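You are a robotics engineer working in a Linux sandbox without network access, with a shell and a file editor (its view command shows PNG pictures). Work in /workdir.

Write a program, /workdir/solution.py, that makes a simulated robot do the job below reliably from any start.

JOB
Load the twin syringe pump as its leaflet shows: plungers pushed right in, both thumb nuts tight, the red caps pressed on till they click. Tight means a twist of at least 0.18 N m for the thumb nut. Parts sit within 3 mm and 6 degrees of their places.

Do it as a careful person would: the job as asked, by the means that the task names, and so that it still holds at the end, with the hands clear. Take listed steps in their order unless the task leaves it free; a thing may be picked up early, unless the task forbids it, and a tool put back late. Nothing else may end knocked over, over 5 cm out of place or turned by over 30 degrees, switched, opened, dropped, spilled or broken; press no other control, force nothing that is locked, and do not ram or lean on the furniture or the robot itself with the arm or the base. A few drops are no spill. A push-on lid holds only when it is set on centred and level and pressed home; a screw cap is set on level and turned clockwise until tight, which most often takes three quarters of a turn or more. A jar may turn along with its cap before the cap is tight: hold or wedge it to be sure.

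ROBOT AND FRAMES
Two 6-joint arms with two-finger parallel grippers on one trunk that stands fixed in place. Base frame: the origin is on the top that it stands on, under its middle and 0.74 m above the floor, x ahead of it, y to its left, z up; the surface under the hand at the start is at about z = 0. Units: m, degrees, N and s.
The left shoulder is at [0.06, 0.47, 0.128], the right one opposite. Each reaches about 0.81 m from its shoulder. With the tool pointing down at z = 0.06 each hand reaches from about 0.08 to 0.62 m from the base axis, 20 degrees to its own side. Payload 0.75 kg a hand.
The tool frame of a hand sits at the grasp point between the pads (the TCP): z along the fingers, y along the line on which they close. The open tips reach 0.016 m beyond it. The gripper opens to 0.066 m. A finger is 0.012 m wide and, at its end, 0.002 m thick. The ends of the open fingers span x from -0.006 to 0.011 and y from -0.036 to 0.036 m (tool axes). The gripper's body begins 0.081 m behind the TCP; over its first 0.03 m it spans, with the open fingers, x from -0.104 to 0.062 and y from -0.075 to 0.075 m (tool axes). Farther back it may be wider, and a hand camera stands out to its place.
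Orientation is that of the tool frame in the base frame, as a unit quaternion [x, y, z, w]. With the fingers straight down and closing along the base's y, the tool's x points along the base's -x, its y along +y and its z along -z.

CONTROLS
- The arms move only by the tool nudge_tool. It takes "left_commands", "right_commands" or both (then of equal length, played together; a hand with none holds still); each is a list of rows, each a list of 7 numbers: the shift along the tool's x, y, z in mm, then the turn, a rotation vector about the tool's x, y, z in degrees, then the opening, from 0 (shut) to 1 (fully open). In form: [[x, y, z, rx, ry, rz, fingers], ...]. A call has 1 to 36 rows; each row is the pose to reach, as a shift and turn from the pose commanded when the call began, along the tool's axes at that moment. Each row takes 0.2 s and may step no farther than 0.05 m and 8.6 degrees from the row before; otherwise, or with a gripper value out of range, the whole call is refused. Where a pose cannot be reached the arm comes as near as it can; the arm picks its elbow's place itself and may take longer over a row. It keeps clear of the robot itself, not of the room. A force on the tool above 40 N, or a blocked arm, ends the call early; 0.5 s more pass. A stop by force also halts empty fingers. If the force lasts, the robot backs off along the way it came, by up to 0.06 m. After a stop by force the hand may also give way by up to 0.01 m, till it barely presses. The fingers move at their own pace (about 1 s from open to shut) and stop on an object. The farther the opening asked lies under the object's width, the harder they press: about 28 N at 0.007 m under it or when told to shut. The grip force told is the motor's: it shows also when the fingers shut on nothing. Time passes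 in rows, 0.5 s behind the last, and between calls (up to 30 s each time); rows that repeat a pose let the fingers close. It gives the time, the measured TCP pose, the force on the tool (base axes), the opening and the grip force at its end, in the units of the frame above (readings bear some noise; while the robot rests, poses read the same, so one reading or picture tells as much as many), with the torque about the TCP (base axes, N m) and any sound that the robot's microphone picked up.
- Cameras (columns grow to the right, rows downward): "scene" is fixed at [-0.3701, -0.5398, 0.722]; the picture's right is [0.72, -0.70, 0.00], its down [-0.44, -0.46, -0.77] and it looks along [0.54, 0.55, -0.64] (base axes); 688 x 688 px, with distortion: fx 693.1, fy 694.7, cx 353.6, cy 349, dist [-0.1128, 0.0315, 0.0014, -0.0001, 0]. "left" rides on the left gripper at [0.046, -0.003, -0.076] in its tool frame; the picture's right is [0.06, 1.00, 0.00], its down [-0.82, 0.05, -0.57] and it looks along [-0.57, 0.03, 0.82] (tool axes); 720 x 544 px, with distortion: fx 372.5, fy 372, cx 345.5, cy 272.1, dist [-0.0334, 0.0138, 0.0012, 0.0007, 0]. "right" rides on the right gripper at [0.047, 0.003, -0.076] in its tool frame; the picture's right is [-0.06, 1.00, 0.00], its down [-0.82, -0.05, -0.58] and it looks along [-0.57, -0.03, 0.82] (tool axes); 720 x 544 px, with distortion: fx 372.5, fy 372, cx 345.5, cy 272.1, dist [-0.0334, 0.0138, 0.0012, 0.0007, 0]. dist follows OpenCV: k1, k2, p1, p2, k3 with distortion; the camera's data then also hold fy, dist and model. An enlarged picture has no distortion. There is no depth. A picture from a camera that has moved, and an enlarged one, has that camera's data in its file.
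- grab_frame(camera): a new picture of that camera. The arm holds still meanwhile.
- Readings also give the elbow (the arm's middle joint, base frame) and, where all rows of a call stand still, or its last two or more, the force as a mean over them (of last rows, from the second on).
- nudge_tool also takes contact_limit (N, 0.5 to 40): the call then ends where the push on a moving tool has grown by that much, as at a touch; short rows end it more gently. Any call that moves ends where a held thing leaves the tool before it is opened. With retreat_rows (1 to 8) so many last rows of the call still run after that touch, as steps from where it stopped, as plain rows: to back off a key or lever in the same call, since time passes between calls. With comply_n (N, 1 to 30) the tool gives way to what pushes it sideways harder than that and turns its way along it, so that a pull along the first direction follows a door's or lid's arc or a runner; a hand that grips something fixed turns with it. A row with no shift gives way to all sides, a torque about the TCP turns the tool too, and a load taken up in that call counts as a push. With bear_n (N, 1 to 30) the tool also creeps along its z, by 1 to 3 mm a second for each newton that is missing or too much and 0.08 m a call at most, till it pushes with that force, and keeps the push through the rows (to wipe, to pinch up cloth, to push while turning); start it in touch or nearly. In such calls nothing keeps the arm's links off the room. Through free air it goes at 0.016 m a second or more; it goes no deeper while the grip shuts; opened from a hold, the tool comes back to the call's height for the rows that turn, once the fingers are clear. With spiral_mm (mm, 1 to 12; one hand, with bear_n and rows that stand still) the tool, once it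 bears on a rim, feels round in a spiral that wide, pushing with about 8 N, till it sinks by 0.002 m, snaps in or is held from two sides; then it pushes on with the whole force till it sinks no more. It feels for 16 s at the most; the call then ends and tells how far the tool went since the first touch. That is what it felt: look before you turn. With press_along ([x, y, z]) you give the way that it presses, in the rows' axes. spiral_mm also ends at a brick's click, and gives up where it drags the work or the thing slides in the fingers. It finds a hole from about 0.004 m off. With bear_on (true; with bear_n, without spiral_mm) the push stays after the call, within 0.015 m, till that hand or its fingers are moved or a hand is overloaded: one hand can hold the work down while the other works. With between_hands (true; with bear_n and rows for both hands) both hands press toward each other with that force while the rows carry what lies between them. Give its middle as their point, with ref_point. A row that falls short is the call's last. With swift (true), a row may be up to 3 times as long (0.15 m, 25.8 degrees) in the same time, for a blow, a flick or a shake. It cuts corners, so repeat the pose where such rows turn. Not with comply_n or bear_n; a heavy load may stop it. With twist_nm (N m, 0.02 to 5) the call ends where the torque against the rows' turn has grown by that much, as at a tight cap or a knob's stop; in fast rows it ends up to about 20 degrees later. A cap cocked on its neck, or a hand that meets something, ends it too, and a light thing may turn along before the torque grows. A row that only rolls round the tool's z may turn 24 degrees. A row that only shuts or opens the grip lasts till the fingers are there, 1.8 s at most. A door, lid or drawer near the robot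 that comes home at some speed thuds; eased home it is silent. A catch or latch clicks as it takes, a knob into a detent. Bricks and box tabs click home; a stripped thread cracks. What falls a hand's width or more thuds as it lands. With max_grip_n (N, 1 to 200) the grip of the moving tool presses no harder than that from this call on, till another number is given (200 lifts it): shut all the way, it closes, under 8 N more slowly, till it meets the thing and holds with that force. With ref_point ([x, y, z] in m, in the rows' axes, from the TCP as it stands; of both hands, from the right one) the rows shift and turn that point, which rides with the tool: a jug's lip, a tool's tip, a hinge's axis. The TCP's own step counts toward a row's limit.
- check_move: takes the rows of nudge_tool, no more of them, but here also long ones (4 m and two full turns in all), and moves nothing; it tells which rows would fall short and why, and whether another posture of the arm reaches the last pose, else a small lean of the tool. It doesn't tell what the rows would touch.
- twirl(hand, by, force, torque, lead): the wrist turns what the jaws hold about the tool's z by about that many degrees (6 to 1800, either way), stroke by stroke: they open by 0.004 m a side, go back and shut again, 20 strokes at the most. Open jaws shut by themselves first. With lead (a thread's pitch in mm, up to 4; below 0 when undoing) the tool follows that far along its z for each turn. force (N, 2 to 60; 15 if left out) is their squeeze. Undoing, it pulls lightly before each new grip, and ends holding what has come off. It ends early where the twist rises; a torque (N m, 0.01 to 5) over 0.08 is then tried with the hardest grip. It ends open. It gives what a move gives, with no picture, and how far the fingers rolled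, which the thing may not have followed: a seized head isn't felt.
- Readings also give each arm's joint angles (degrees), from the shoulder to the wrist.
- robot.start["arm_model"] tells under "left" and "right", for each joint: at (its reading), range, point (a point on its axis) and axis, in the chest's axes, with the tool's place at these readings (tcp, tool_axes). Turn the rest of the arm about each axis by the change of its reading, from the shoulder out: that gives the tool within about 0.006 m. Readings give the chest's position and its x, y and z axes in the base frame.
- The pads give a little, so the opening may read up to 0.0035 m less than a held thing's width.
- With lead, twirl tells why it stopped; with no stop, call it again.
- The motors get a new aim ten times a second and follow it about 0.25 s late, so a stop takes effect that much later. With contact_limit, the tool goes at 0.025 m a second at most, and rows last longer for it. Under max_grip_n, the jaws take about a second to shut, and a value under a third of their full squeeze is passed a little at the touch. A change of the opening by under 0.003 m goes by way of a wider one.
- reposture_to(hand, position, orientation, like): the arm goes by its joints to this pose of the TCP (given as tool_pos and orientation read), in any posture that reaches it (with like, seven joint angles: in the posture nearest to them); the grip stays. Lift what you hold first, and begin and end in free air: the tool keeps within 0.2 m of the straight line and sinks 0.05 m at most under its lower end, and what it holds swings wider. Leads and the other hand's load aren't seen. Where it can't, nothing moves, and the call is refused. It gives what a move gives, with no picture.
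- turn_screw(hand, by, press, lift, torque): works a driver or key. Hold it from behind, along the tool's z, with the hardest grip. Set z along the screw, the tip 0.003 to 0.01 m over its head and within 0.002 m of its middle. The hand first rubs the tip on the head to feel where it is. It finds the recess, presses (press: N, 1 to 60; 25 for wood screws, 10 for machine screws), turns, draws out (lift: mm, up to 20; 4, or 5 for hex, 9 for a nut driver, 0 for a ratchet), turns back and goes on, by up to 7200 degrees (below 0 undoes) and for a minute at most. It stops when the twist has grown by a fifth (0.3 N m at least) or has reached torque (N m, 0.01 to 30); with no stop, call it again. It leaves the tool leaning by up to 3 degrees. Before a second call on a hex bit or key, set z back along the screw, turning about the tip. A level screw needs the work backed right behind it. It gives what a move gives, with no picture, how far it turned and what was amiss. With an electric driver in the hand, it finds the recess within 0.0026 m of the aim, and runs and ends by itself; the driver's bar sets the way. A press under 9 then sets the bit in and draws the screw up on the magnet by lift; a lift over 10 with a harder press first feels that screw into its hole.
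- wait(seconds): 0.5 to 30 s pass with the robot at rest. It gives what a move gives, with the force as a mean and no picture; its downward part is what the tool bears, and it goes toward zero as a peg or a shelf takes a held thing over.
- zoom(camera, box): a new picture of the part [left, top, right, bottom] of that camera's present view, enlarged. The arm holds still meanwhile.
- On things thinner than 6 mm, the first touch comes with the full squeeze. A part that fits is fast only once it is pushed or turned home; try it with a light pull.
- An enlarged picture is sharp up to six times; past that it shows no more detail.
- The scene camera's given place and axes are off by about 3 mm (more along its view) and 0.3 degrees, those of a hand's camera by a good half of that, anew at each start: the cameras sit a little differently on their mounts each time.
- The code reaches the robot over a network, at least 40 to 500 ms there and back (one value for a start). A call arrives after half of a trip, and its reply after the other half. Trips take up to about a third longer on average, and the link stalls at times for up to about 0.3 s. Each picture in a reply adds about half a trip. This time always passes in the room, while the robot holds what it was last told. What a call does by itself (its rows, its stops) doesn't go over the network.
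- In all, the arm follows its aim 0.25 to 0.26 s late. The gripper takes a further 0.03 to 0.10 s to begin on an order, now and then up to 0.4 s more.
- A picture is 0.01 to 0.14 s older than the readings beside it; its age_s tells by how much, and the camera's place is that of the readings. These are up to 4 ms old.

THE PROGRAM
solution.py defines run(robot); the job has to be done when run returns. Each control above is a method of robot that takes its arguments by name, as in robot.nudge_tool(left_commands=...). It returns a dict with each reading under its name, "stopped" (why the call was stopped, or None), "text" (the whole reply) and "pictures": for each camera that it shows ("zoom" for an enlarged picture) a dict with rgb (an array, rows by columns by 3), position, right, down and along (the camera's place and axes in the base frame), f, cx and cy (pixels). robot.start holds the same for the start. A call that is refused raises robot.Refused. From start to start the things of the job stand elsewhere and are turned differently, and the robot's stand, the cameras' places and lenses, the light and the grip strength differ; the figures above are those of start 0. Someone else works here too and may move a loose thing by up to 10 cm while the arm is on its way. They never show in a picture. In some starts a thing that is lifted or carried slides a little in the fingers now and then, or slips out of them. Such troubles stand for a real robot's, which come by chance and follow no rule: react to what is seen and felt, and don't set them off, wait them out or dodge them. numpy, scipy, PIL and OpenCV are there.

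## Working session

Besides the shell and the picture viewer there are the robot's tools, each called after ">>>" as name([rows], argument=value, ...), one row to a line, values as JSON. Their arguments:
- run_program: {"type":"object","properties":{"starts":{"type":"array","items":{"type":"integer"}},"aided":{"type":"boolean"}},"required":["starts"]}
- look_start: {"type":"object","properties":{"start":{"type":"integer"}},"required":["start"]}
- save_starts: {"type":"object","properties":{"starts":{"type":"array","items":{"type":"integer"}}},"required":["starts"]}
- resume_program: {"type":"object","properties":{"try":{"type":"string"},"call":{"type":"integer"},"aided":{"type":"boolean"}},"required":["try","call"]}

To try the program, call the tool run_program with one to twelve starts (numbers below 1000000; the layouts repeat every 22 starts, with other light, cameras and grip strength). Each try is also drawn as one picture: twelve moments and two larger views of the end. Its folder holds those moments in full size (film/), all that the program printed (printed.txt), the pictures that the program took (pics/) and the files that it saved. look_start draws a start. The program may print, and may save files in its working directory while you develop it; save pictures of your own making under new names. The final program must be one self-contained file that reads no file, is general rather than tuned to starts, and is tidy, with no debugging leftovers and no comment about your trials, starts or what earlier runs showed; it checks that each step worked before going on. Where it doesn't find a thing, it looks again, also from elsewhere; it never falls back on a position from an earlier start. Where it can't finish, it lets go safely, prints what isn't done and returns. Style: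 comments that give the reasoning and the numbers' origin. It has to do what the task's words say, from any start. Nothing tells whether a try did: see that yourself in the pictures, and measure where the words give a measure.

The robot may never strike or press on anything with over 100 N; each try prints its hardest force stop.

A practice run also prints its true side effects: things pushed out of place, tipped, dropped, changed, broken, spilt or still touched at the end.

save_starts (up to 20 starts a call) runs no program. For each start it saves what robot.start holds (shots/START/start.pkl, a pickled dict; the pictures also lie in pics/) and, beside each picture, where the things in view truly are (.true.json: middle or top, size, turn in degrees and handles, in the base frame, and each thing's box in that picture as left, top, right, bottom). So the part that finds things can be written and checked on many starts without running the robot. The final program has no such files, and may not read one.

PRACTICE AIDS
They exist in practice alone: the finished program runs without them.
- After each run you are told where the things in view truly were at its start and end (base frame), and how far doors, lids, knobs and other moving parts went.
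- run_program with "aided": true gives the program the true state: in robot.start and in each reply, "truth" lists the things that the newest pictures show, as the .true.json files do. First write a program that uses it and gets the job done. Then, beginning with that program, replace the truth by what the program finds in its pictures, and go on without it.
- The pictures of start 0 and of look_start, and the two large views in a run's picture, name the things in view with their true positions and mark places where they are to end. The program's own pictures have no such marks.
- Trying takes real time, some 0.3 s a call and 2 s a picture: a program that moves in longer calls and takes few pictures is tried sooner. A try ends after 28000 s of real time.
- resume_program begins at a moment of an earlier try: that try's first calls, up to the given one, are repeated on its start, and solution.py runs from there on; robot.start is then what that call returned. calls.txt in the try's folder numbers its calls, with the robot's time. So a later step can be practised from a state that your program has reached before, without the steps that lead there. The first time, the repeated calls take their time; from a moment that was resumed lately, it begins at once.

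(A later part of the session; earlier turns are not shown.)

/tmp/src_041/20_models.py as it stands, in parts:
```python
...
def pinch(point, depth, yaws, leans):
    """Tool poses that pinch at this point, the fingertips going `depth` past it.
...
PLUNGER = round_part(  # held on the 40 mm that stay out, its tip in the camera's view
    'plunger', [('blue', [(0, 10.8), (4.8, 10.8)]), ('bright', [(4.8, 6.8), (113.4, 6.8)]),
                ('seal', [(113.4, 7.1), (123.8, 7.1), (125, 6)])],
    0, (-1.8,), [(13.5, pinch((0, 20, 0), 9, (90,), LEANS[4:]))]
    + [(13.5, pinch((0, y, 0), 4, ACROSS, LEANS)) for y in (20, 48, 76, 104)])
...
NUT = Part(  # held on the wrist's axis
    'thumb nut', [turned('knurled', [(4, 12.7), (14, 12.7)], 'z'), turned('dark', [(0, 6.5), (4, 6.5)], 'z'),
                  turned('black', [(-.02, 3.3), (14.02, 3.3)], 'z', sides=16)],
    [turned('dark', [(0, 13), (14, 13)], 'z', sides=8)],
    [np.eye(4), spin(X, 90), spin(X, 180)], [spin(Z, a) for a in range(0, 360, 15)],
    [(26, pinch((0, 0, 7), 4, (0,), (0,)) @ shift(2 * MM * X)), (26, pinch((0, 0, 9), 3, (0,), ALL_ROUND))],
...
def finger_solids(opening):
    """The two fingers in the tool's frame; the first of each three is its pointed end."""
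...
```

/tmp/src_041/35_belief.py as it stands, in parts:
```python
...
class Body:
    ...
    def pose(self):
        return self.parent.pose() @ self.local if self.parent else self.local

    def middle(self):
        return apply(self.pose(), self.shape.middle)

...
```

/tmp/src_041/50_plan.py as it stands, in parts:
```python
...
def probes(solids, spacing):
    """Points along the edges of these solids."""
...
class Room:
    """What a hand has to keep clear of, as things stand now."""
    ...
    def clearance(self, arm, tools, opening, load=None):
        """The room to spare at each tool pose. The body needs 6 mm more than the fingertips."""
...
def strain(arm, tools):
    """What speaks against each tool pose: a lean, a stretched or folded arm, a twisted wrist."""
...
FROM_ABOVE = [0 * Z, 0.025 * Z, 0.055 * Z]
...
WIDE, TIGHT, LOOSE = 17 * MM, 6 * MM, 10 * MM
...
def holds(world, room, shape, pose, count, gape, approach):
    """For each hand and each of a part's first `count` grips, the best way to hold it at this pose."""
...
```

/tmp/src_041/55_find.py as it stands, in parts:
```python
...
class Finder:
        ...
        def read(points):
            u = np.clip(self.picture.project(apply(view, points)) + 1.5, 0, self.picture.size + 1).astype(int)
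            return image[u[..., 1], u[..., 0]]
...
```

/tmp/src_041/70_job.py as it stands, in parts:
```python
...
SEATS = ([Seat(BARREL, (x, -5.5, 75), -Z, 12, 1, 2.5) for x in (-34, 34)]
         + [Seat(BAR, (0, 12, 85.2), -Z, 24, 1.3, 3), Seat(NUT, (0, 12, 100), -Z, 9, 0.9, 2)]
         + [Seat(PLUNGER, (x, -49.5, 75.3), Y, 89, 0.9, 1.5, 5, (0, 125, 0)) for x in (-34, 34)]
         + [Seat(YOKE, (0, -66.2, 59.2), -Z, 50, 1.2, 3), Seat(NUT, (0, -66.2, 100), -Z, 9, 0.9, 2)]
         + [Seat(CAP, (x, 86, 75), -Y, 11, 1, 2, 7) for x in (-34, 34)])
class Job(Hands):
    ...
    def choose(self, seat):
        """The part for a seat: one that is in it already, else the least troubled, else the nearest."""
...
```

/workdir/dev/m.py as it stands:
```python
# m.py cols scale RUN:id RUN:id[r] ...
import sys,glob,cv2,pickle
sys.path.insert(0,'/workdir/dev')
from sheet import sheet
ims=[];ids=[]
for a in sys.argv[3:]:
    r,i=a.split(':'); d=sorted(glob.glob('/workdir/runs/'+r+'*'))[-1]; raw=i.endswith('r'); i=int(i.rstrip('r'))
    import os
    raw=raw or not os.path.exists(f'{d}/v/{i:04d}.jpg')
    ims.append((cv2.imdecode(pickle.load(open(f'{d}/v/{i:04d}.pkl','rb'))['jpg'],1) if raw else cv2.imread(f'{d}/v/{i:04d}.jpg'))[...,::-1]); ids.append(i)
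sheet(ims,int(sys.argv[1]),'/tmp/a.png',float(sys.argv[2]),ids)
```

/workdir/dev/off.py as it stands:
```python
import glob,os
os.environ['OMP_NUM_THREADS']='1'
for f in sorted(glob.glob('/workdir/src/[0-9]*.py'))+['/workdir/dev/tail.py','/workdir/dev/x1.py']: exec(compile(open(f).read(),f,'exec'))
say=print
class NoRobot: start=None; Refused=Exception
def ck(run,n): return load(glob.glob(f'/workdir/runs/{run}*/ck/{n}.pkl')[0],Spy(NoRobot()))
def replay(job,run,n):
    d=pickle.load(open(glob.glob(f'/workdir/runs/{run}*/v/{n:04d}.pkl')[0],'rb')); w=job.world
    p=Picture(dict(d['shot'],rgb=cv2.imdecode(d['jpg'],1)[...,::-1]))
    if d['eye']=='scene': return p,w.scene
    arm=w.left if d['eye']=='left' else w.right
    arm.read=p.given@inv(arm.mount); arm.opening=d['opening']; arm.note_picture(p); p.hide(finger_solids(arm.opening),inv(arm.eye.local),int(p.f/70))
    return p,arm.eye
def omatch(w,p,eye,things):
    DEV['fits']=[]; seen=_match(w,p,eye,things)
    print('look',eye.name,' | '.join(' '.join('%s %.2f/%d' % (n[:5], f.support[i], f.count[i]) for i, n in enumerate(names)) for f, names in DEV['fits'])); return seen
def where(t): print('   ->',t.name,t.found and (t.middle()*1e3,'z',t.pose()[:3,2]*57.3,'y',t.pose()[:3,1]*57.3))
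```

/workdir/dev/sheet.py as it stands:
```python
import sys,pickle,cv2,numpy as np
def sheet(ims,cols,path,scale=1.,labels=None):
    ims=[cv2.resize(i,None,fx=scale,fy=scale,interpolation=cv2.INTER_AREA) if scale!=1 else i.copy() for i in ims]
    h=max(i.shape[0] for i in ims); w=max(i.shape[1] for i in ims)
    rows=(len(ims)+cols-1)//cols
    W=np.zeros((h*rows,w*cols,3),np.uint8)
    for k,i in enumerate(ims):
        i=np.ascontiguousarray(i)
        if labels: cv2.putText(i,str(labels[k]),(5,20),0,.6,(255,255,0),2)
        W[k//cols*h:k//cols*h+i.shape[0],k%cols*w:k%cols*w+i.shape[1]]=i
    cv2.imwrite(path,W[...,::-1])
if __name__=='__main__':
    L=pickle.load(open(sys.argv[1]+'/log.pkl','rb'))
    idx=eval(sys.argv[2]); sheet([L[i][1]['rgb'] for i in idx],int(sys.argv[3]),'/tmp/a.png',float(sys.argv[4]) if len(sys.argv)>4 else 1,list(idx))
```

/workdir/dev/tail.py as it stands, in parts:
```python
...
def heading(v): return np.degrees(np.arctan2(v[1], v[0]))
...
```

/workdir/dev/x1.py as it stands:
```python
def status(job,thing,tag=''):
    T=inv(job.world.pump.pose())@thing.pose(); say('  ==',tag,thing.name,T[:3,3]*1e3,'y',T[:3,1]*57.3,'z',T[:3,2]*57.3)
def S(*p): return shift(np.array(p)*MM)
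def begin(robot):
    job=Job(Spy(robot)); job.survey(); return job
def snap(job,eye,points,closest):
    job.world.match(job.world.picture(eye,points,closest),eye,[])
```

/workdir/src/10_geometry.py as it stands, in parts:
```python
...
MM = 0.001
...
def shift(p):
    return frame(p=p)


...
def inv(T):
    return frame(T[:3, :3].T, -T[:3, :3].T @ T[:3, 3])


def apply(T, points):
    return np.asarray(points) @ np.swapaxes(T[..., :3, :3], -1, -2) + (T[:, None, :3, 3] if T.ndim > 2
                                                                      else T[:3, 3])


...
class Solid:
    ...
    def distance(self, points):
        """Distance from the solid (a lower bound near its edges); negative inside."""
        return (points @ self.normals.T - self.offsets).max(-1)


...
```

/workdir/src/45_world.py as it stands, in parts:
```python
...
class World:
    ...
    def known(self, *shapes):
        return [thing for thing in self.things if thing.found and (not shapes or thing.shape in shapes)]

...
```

```bash
cd /workdir && sed -n '/^\[475\]/,/^\[535\]/p' runs/041_start51/log.txt | cut -c1-190 | grep -v "guess" | head -70; echo; sed -n '/^\[574\]/,/^\[591\]/p' runs/041_start51/log.txt | cut -c1-190 | grep -v "guess"; echo;  sed -n '/^\[449\]/,/^\[466\]/p' runs/041_start26/log.txt | cut -c1-190 | grep -v "guess"
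```

```text
[475] look left pump 0.78/305 thumb 0.84/40 cam [ 0.4  0.2 -1.4  0.3 -0.2 -0.1] 0.3s
[475]   == released thumb nut -6.67474940184739 0.3868456979921556 []
[475] CHECKPOINT seat 4 plunger
[475] plan plunger cost 1.6 right grip 2 gape 17 False
[479]    ground plunger [-0.2 -0. ] -0.5 doubt 0 up [ 0.1  0.2 57.3]
[479] look right pump 0.96/51 board 0.82/234 plung 0.81/137 cam [-0.5 -0.2 -1.3  0.2 -0.1 -0.1] 0.4s
[483]    ground plunger [-0.3 -0. ] -0.4 doubt 0 up [ 0.1  0.3 57.3]
[483] look right pump 0.91/28 board 0.80/210 plung 0.83/153 cam [-0.5 -0.1 -0.2  0.   0.1  0. ] 0.4s
[485]    settle stands on something [-1.  -2.1 -4.8] [-2.5 -6.2 31.6]
[487]    ground plunger [-0.3 -0. ] -0.3 doubt 0 up [ 0.1  0.3 57.3]
[487] look right pump 0.93/34 board 0.81/167 plung 0.79/163 cam [-0.2 -0.5 -0.6 -0.  -0.  -0. ] 0.4s
[489]    settle stands on something [-1.1 -1.9 -4.9] [ -3.6 -14.2  27. ]
[492]    settle stands on something [-1.1 -2.  -4.9] [ -4.6 -13.1  24.5]
[493] TROUBLE the fingers do not get round the plunger 
[493] CHECKPOINT seat 4 plunger
[496] look scene pump 0.85/128 board 0.63/231 cam [-0.1  0.5 -0.1  0.   0.  -0. ] 0.6s
[499] look right pump 0.89/210 board 0.87/410 cam [ 0.9 -0.5  0.  -0.1  0.  -0. ] 0.3s
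[499]    ground plunger [-0.6 -0. ] -1.0 doubt 0 up [ 0.2  0.3 57.3]
[502] look right pump 0.87/207 board 0.89/454 cam [ 0.   0.1 -0.   0.  -0.1 -0. ] 0.3s
[502]    ground plunger [-0.1 -0. ] -0.7 doubt 0 up [ 0.2  0.1 57.3]
[502] look right plung 0.85/91 cam [ 0.  0. -0.  0. -0. -0.] 0.3s
[502] plan plunger cost 1.6 right grip 2 gape 17 False
[505]    ground plunger [-0.2 -0. ] -0.5 doubt 0 up [ 0.8  0.3 57.3]
[505] look right pump 0.96/47 board 0.83/174 plung 0.79/138 cam [ 0.   0.8 -1.   0.1 -0.3 -0.2] 0.4s
[507]    ground plunger [-0.3 -0. ] -0.5 doubt 0 up [ 0.7  0.3 57.3]
[507] look right pump 0.94/26 board 0.78/143 plung 0.82/150 cam [-0.7 -0.5 -0.6 -0.  -0.1 -0. ] 0.4s
[509]    settle stands on something [-1.3 -0.8 -4.7] [-1.7 -7.  24. ]
[511]    ground plunger [-0.3 -0. ] -0.5 doubt 0 up [ 0.6  0.3 57.3]
[511] look right pump 0.95/25 board 0.79/118 plung 0.79/162 cam [-0.1 -0.2 -0.2  0.   0.   0. ] 0.5s
[513]    settle stands on something [-1.6 -1.6 -4.8] [ -3.8 -10.5  24.2]
[516]    settle stands on something [-1.7 -1.8 -4.9] [ -3.4 -11.3  20.3]
[517] TROUBLE the fingers do not get round the plunger 
[517] CHECKPOINT seat 4 plunger
[520] look scene pump 0.86/127 board 0.63/232 cam [-0.   0.3  0.   0.   0.   0. ] 0.7s
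[523] look right pump 0.89/184 board 0.85/404 cam [ 0.7 -0.2 -0.1 -0.   0.2  0. ] 0.3s
[523]    ground plunger [-0.1 -0. ] -0.8 doubt 0 up [-0.3  0.1 57.3]
[526] look right pump 0.88/162 board 0.90/400 cam [-0.3 -0.3  0.  -0.1  0.1  0. ] 0.3s
[526]    ground plunger [0.1 0. ] -0.6 doubt 0 up [-0.3  0.  57.3]
[526] look right plung 0.85/94 cam [ 0.  0. -0.  0. -0. -0.] 0.3s
[526] plan plunger cost 1.7 right grip 2 gape 17 False
[529]    ground plunger [-0.1 -0. ] -0.3 doubt 0 up [ 0.2  0.2 57.3]
[529] look right pump 0.97/61 board 0.84/236 plung 0.76/136 cam [-0.4  0.2 -0.8  0.3 -0.2 -0.1] 0.4s
[531]    ground plunger [-0.2 -0. ] -0.2 doubt 0 up [ 0.2  0.2 57.3]
[531] look right pump 0.92/27 board 0.81/196 plung 0.84/151 cam [-0.7 -0.1 -0.8  0.1  0.1  0.1] 0.4s
[536]    ground plunger [-0.3 -0. ] -0.2 doubt 0 up [ 0.2  0.3 57.3]
[536] look right pump 0.90/32 board 0.83/144 plung 0.81/169 cam [ 0.1 -0.4  0.1 -0.1  0.  -0.1] 0.7s
[539] look right pump 0.91/47 board 0.81/185 plung 0.74/107 cam [ 0.2  0.3 -0.2  0.1 -0.1  0.1] 0.2s
[539] held [21.5 -0.4  2. ] 0.0122 32.7
[541] look right pump 0.87/96 board 0.88/89 barre 0.65/43 plung 0.86/86 cam [ 0.6 -0.5  0.6  0.1  0.  -0. ] 0.3s
[541] align [2.9 3.2 2.8] [-0.3  0.3 -0.8]
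[544] look right pump 0.88/126 board 0.92/53 barre 0.73/48 plung 0.82/78 cam [-0.  -0.4 -0.2  0.   0.1  0. ] 0.6s
[544] align [-0.3  0.1  2.2] [-0.1  0.3  0.2]
[546] look right pump 0.86/157 board 0.00/0 barre 0.73/47 plung 0.81/79 | pump 0.86/157 barre 0.72/47 plung 0.82/78 cam [-0.1 -0.  -0.1 -0.   0.  -0. ] 0.5s
[546] align [-0.1  0.2  0.4] [0.1 0.3 0.3]
[547]    push left 56.7 borne -0.1 [-1.2  0.  -0.1] [-0.1  0.1  0.4] F [ -1.4 -10.5  -1.9]
[548]    push left 55.1 borne 0.2 [-0.9 -0.  -0.6] [0.  0.1 0.3] F [ -0.8 -11.4  -1.1]
[549]    push left 51.5 borne 0.0 [-0.6  0.   0.1] [ 0.  -0.   0.3] F [ -0.7 -11.6  -1.2]
[550]    push left 45.5 borne -0.8 [-0.6 -0.  -0.3] [ 0.  -0.1  0.4] F [ -0.7 -10.4  -0.4]
[551]    push left 41.2 borne -0.3 [-0.6  0.  -0.1] [ 0.1 -0.1  0.4] F [ -0.3 -10.3  -1.9]
[552]    push left 35.1 borne -0.9 [-0.6 -0.  -0.4] [ 0.1 -0.1  0.6] F [ -0.8 -11.8  -2. ]
[553]    push left 30.4 borne -0.4 [-0.9  0.  -0.1] [ 0.1 -0.1  0.4] F [ -0.5 -11.8  -1.9]
[554]    push left 24.8 borne -0.7 [-0.5 -0.  -0.5] [ 0.1 -0.1  0.4] F [ -1.4 -11.5  -1.9]
[555]    push left 19.9 borne -0.3 [-0.7  0.  -0. ] [ 0.1 -0.   0.4] F [ -0.8 -12.   -1.8]
[556]    push left 13.9 borne -0.9 [-0.5 -0.  -0.4] [ 0.1 -0.   0.6] F [ -0.4 -11.5  -1. ]
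[557]    push left 8.6 borne -0.8 [-0.4 -0.  -0.4] [ 0.1 -0.   0.6] F [ -1.1 -12.   -0.8]
[558]    push left 4.5 borne -0.2 [-0.3 -0.  -0.2] [ 0.1 -0.   0.4] F [ -1.4 -12.7  -0.6]
[559]    push left -0.7 borne -0.3 [-0.3 -0.  -0.2] [ 0.1 -0.   0.4] F [ -1.1 -12.8  -0.3]
[560] look right pump 0.75/243 barre 0.81/51 plung 0.79/45 cam [ 0.3 -0.6  0.1 -0.1 -0.1  0.1] 0.3s
[560]   == pushed short 29.4 aside 1.2
[561]    push left 30.2 borne 0.2 [-0.7 -0.  -0.7] [-0.1  0.3  0.4] F [ -1.4 -13.5  -1. ]

[574] look right pump 0.78/240 plung 0.88/38 cam [ 0.6 -0.2  0.6  0.   0.1 -0.1] 0.2s
[574]   == released plunger -0.03993119646658605 1.0196452708748178 []
[574] CHECKPOINT seat 5 plunger
[574] plan plunger cost 2.1 right grip 2 gape 17 False
[577]    ground plunger [-0.1 -0. ] -0.3 doubt 0 up [-0.3  0.1 57.3]
[577] look right pump 0.95/62 board 0.85/196 plung 0.78/136 cam [ 0.1  0.8 -1.5  0.1 -0.3 -0.2] 0.4s
[581]    ground plunger [-0.2 -0. ] -0.3 doubt 0 up [-0.3  0.2 57.3]
[581] look right pump 0.92/26 board 0.79/176 plung 0.79/151 cam [-0.5 -0.5 -0.4 -0.  -0.1  0. ] 0.4s
[583]    settle stands on something [-2.6 -1.1 -4.6] [-0.9 -4.5 20.4]
[585]    ground plunger [-0.3 -0. ] -0.3 doubt 0 up [-0.3  0.3 57.3]
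[585] look right pump 0.96/25 board 0.80/137 plung 0.78/161 cam [-0.4 -0.3 -0.  -0.  -0.1 -0. ] 0.4s
[587]    settle stands on something [-3.5 -1.4 -4.6] [-1.7 -7.5 16.4]
[590]    settle stands on something [-3.8 -1.7 -4.6] [ 1.8 -2.3 20.1]
[591] TROUBLE the fingers do not get round the plunger 

[449] look right pump 0.83/251 plung 0.91/39 cam [-0.3  0.1 -0.3  0.  -0.   0.1] 0.2s
[449]   == released plunger -0.7963104077876038 1.8589177346600478 []
[449] CHECKPOINT seat 5 plunger
[449] plan plunger cost 2.2 right grip 2 gape 17 False
[453]    ground plunger [-0.1 -0. ] -0.2 doubt 0 up [ 0.1  0.1 57.3]
[453] look right pump 0.96/45 board 0.85/192 plung 0.84/141 cam [ 0.6  0.4 -0.9  0.2 -0.2 -0.2] 0.4s
[456]    ground plunger [-0.2 -0. ] -0.3 doubt 0 up [ 0.1  0.2 57.3]
[456] look right pump 0.95/25 board 0.81/167 plung 0.82/158 cam [-0.5 -0.1 -0.1  0.  -0.  -0. ] 0.4s
[458]    settle stands on something [-2.3 -0.9 -4.7] [ 1.2 -3.6 18.5]
[460]    ground plunger [-0.3 -0. ] -0.4 doubt 0 up [ 0.2  0.2 57.3]
[460] look right pump 0.93/24 board 0.85/130 plung 0.80/169 cam [-0.1 -0.3  0.   0.   0.  -0. ] 0.4s
[462]    settle stands on something [-2.5 -1.7 -4.9] [-1.2 -5.1 16.7]
[465]    settle stands on something [-3.  -2.3 -5.3] [ 0.2 -3.2 21. ]
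[466] TROUBLE the fingers do not get round the plunger 
```

```bash
cd /workdir/dev && cat > /tmp/t9.py <<'E'
exec(open('/workdir/dev/off.py').read())
np.set_printoptions(precision=1, suppress=True)
job=ck('041_start51',703); w=job.world
part=job.troubled; where(part); 
for t in w.known(): print(t.name,t.middle()*1e3)
print('leaflet',w.things[2].pose()[:3,3]*1e3,heading(w.things[2].pose()[:3,0]))
room=Room(w,part)
for gape in (WIDE,TIGHT):
    hs=holds(w,room,NUT,part.pose(),len(NUT.grips),gape,FROM_ABOVE); print(gape,[(h.arm.name,h.grip,round(h.cost,1)) for h in hs])
for arm in w.arms:
    tools=(part.pose()@NUT.twins[:,None]@NUT.grips).reshape(-1,4,4)
    c=strain(arm,tools); ok=np.isfinite(c)
    sp=np.min([room.clearance(arm,shift(o)@tools[ok],.032) for o in FROM_ABOVE],0)
    for k in np.argsort(-sp)[:6]:
        T=tools[ok][k]; print(arm.name,'spare %.1f'%(sp[k]*1e3),'strain %.1f'%c[ok][k],'x',T[:3,0],'z',T[:3,2], [round(room.clearance(arm,shift(o)@T[None],.032)[0]*1e3,1) for o in FROM_ABOVE])
job=ck('041_start51',475); w=job.world
part=job.choose(SEATS[4]); room=Room(w,part)
for h in holds(w,room,PLUNGER,part.pose(),PLUNGER.seating,WIDE,FROM_ABOVE):
    T=part.pose()@h.twin@PLUNGER.grips[h.grip]
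    print(h.arm.name,h.grip,'%.1f'%h.cost,'spare',[round(room.clearance(h.arm,(shift(Y*d*MM)@T)[None],h.opening)[0]*1e3,1) for d in (-4,-2,0,2,4)],T[:3,2],T[:3,0])
print((inv(w.board.pose())@part.pose())[:3,3]*1e3)
E
python /tmp/t9.py
```

```text
   -> thumb nut (array([274.1,  53.7,   7.3]), 'z', array([ 0. ,  0. , 57.3]), 'y', array([-42.5, -38.4,   0. ]))
pump [176.1 119.7  57.9]
board [ 156.6 -204.6   13. ]
leaflet [430.5 153.5 141.3]
barrel [210.2 162.7  83. ]
barrel [142.  162.9  82.8]
plunger [210.1 132.6  81.5]
plunger [141.8 132.7  81.7]
clamp bar [175.6 131.2  97.6]
yoke [175.7  61.3  83.7]
cap [ 121.2 -224.4   28.4]
cap [  76.3 -225.    28.5]
thumb nut [175.9 132.  107.8]
thumb nut [274.1  53.7   7.3]
leaflet [335.6 154.2   6.9] -0.1230586478579296
0.017 []
0.006 []
left spare -5.2 strain 1.7 x [ 0.8 -0.5 -0.3] z [-0.2  0.1 -1. ] [np.float64(-5.2), np.float64(7.2), np.float64(20.5)]
left spare -5.5 strain 1.0 x [ 0.9  0.4 -0.3] z [-0.2 -0.1 -1. ] [np.float64(-5.5), np.float64(6.9), np.float64(19.8)]
left spare -5.6 strain 1.3 x [ 1.  -0.  -0.3] z [-0.3  0.  -1. ] [np.float64(-5.6), np.float64(6.8), np.float64(21.6)]
left spare -7.1 strain 1.4 x [ 0.8 -0.5  0. ] z [-0. -0. -1.] [np.float64(-7.1), np.float64(1.8), np.float64(11.9)]
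left spare -7.1 strain 1.5 x [ 0.9 -0.3 -0.3] z [-0.2  0.1 -1. ] [np.float64(-7.1), np.float64(5.3), np.float64(20.2)]
left spare -7.2 strain 1.1 x [ 0.9  0.2 -0.3] z [-0.3 -0.1 -1. ] [np.float64(-7.2), np.float64(5.2), np.float64(20.1)]
right spare -5.2 strain 1.2 x [ 0.8 -0.5 -0.3] z [-0.2  0.1 -1. ] [np.float64(-5.2), np.float64(7.2), np.float64(20.5)]
right spare -5.6 strain 3.8 x [ 1.  -0.  -0.3] z [-0.3  0.  -1. ] [np.float64(-5.6), np.float64(6.8), np.float64(21.6)]
right spare -7.1 strain 1.2 x [ 0.8 -0.5  0. ] z [-0. -0. -1.] [np.float64(-7.1), np.float64(1.8), np.float64(11.9)]
right spare -7.1 strain 2.1 x [ 0.9 -0.3 -0.3] z [-0.2  0.1 -1. ] [np.float64(-7.1), np.float64(5.3), np.float64(20.2)]
right spare -7.8 strain 0.5 x [ 0.4 -0.9 -0.3] z [-0.1  0.2 -1. ] [np.float64(-7.8), np.float64(2.3), np.float64(12.0)]
right spare -9.3 strain 1.0 x [-0.7 -0.7  0. ] z [-0. -0. -1.] [np.float64(-9.3), np.float64(-5.5), np.float64(10.7)]
right 0 0.6 spare [np.float64(4.8), np.float64(3.0), np.float64(1.4), np.float64(-0.2), np.float64(-0.2)] [ 0.  -0.2 -1. ] [-0.  -1.   0.2]
right 1 0.5 spare [np.float64(4.9), np.float64(3.0), np.float64(1.2), np.float64(-0.0), np.float64(-0.4)] [ 0.  0. -1.] [-0. -1. -0.]
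right 2 0.6 spare [np.float64(5.0), np.float64(3.0), np.float64(2.0), np.float64(0.1), np.float64(-1.3)] [ 0.   0.2 -1. ] [-0.  -1.  -0.2]
right 3 2.0 spare [np.float64(5.2), np.float64(3.2), np.float64(1.2), np.float64(-0.8), np.float64(-2.8)] [ 0.   0.3 -0.9] [-0.  -0.9 -0.3]
right 4 4.9 spare [np.float64(4.8), np.float64(2.8), np.float64(0.9), np.float64(-1.1), np.float64(-2.5)] [-0.1  0.5 -0.9] [-0.1 -0.9 -0.5]
right 5 7.3 spare [np.float64(4.7), np.float64(2.8), np.float64(0.8), np.float64(-1.2), np.float64(-2.0)] [-0.1  0.6 -0.8] [-0.1 -0.8 -0.6]
right 6 9.3 spare [np.float64(5.0), np.float64(3.0), np.float64(2.4), np.float64(2.2), np.float64(0.2)] [ 0.   0.8 -0.6] [ 0.  -0.6 -0.8]
[25.6 26.4 27.7]
```

```bash
cd /workdir && python dev/m.py 3 .7 041_start51:487 041_start51:511 041_start51:536 041_start51:585 041_start26:460 041_start51:703
```

```text
(no output)
```

View /tmp/a.png

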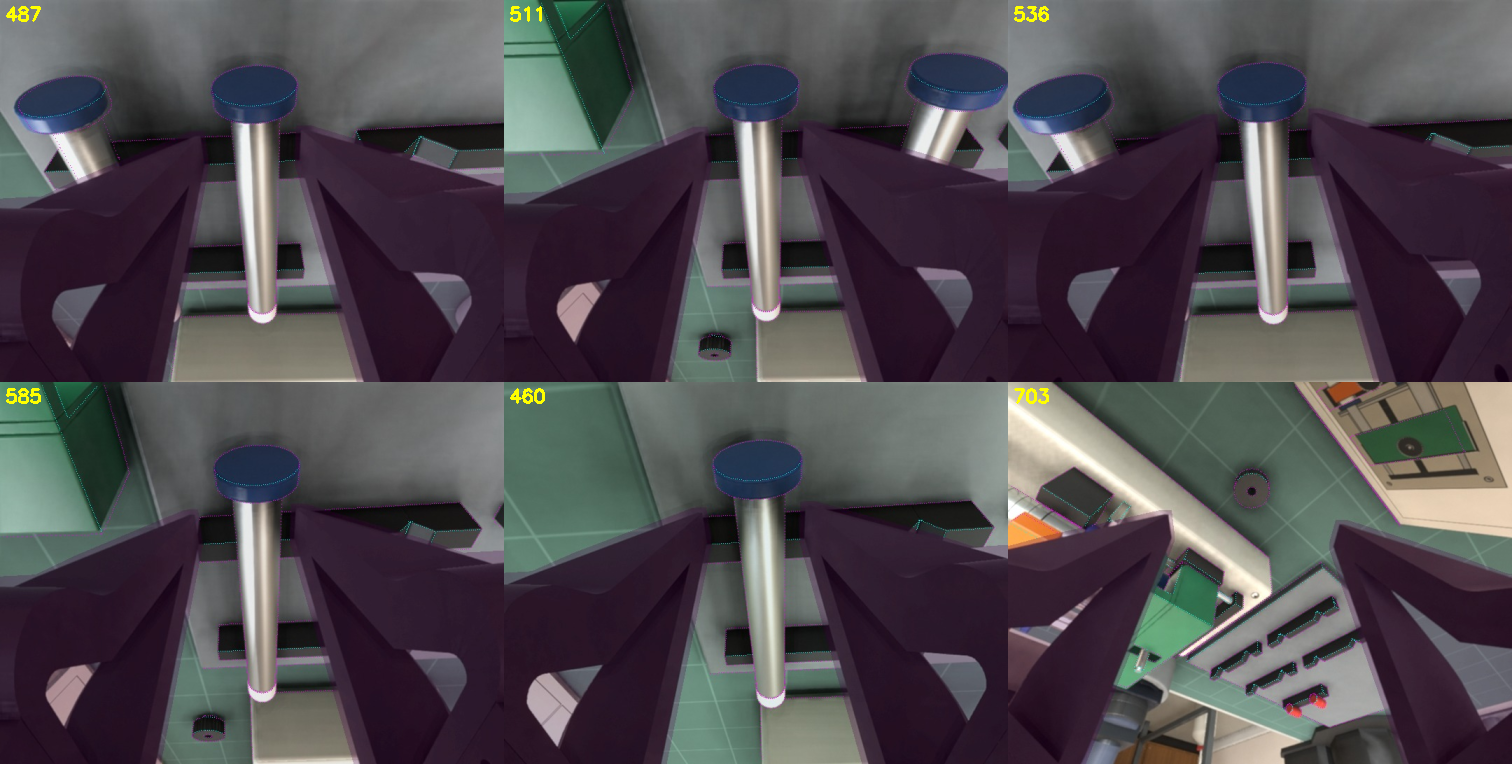

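```bash
cd /workdir/dev && cat > /tmp/t10.py <<'E'
exec(open('/workdir/dev/off.py').read())
np.set_printoptions(precision=1, suppress=True)
# finger to own thumb pad, closed
pad=PLUNGER.solids[0]; pts=probes([pad],.001)
for y in (16,17,18,20):
    out=[]
    for lean in (-10,0,10,20,30):
        T=pinch((0,y,0),9,(90,),(lean,))[0]
        out.append(min(s.distance(apply(inv(T),pts)).min() for s in finger_solids(.0125))*1e3)
    print(y,np.array(out))
job=ck('041_start51',703); w=job.world
part=job.troubled; room=Room(w,part)
def best(shape,pose,grips,width):
    r=-1
    tools=(pose@shape.twins[:,None]@grips).reshape(-1,4,4)
    for arm in w.arms:
        ok=np.isfinite(strain(arm,tools))
        if ok.any(): r=max(r,room.clearance(arm,tools[ok],width+TIGHT).max())
    return r*1e3
fine=np.r_[NUT.grips,pinch((0,0,10),2.5,(0,),(-37,-22,-8,8,22,37))]
for name,g in (('now',NUT.grips),('fine',fine)):
    print(name)
    for y in (-.02,.02,.055,.09,.13,.17,.21,.25):
        print(y,np.array([best(NUT,shift([x,y,0]),g,.026) for x in (.255,.265,.275,.29,.305,.32,.06,.08,.095)]))
E
time python /tmp/t10.py
```

```text
16 [ 3.4  1.6  0.3 -0.9 -1.9]
17 [ 4.4  2.5  0.8 -0.4 -1.5]
18 [ 5.4  3.3  1.6  0.2 -1.1]
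20 [ 7.4  5.2  3.2  1.4 -0.1]
now
-0.02 [ 6.6  6.6  6.3  6.6  4.9 -1.3  2.   2.3  5.6]
0.02 [ 2.2  3.  -1.5 -1.3 -4.1 -2.6 -6.3 -3.3 -8.8]
0.055 [ 2.1  3.  -5.5 -3.1 -7.2 -8.1  5.1  1.8  2. ]
0.09 [  2.1   3.   -5.5  -1.2  -7.2 -10.1   6.6   6.6   5.1]
0.13 [ 2.   3.  -5.5 -1.  -7.2 -9.7  6.6  6.6  6.6]
0.17 [ 5.3  3.  -5.5  2.1 -6.1 -9.4  6.6  6.6  6.6]
0.21 [ 5.8  3.   3.   5.9 -1.1 -5.8  6.6  6.6  6.6]
0.25 [ 6.   6.   6.   6.6  2.9 -1.3  6.6  6.6  6.6]
fine
-0.02 [7.9 7.9 7.9 7.9 7.7 0.3 2.  5.6 7.9]
0.02 [ 2.2  3.   4.5 -0.8 -2.6 -2.6 -6.3 -3.3 -1.9]
0.055 [ 2.1  3.   2.1 -3.1 -7.2 -8.1  5.9  2.   2. ]
0.09 [ 2.1  3.   2.1 -1.2 -7.2 -8.7  8.   8.   6.8]
0.13 [ 2.   3.   3.5 -1.  -3.3 -4.2  8.   8.   8. ]
0.17 [ 5.3  3.   2.7  2.1 -0.1 -6.2  8.   8.   8. ]
0.21 [ 5.8  4.6  6.3  5.9  0.6 -2.1  8.   8.   8. ]
0.25 [7.4 7.4 6.3 7.2 5.6 0.4 8.  8.  8. ]
real	1m13.292s
user	1m10.882s
sys	0m2.241s
```

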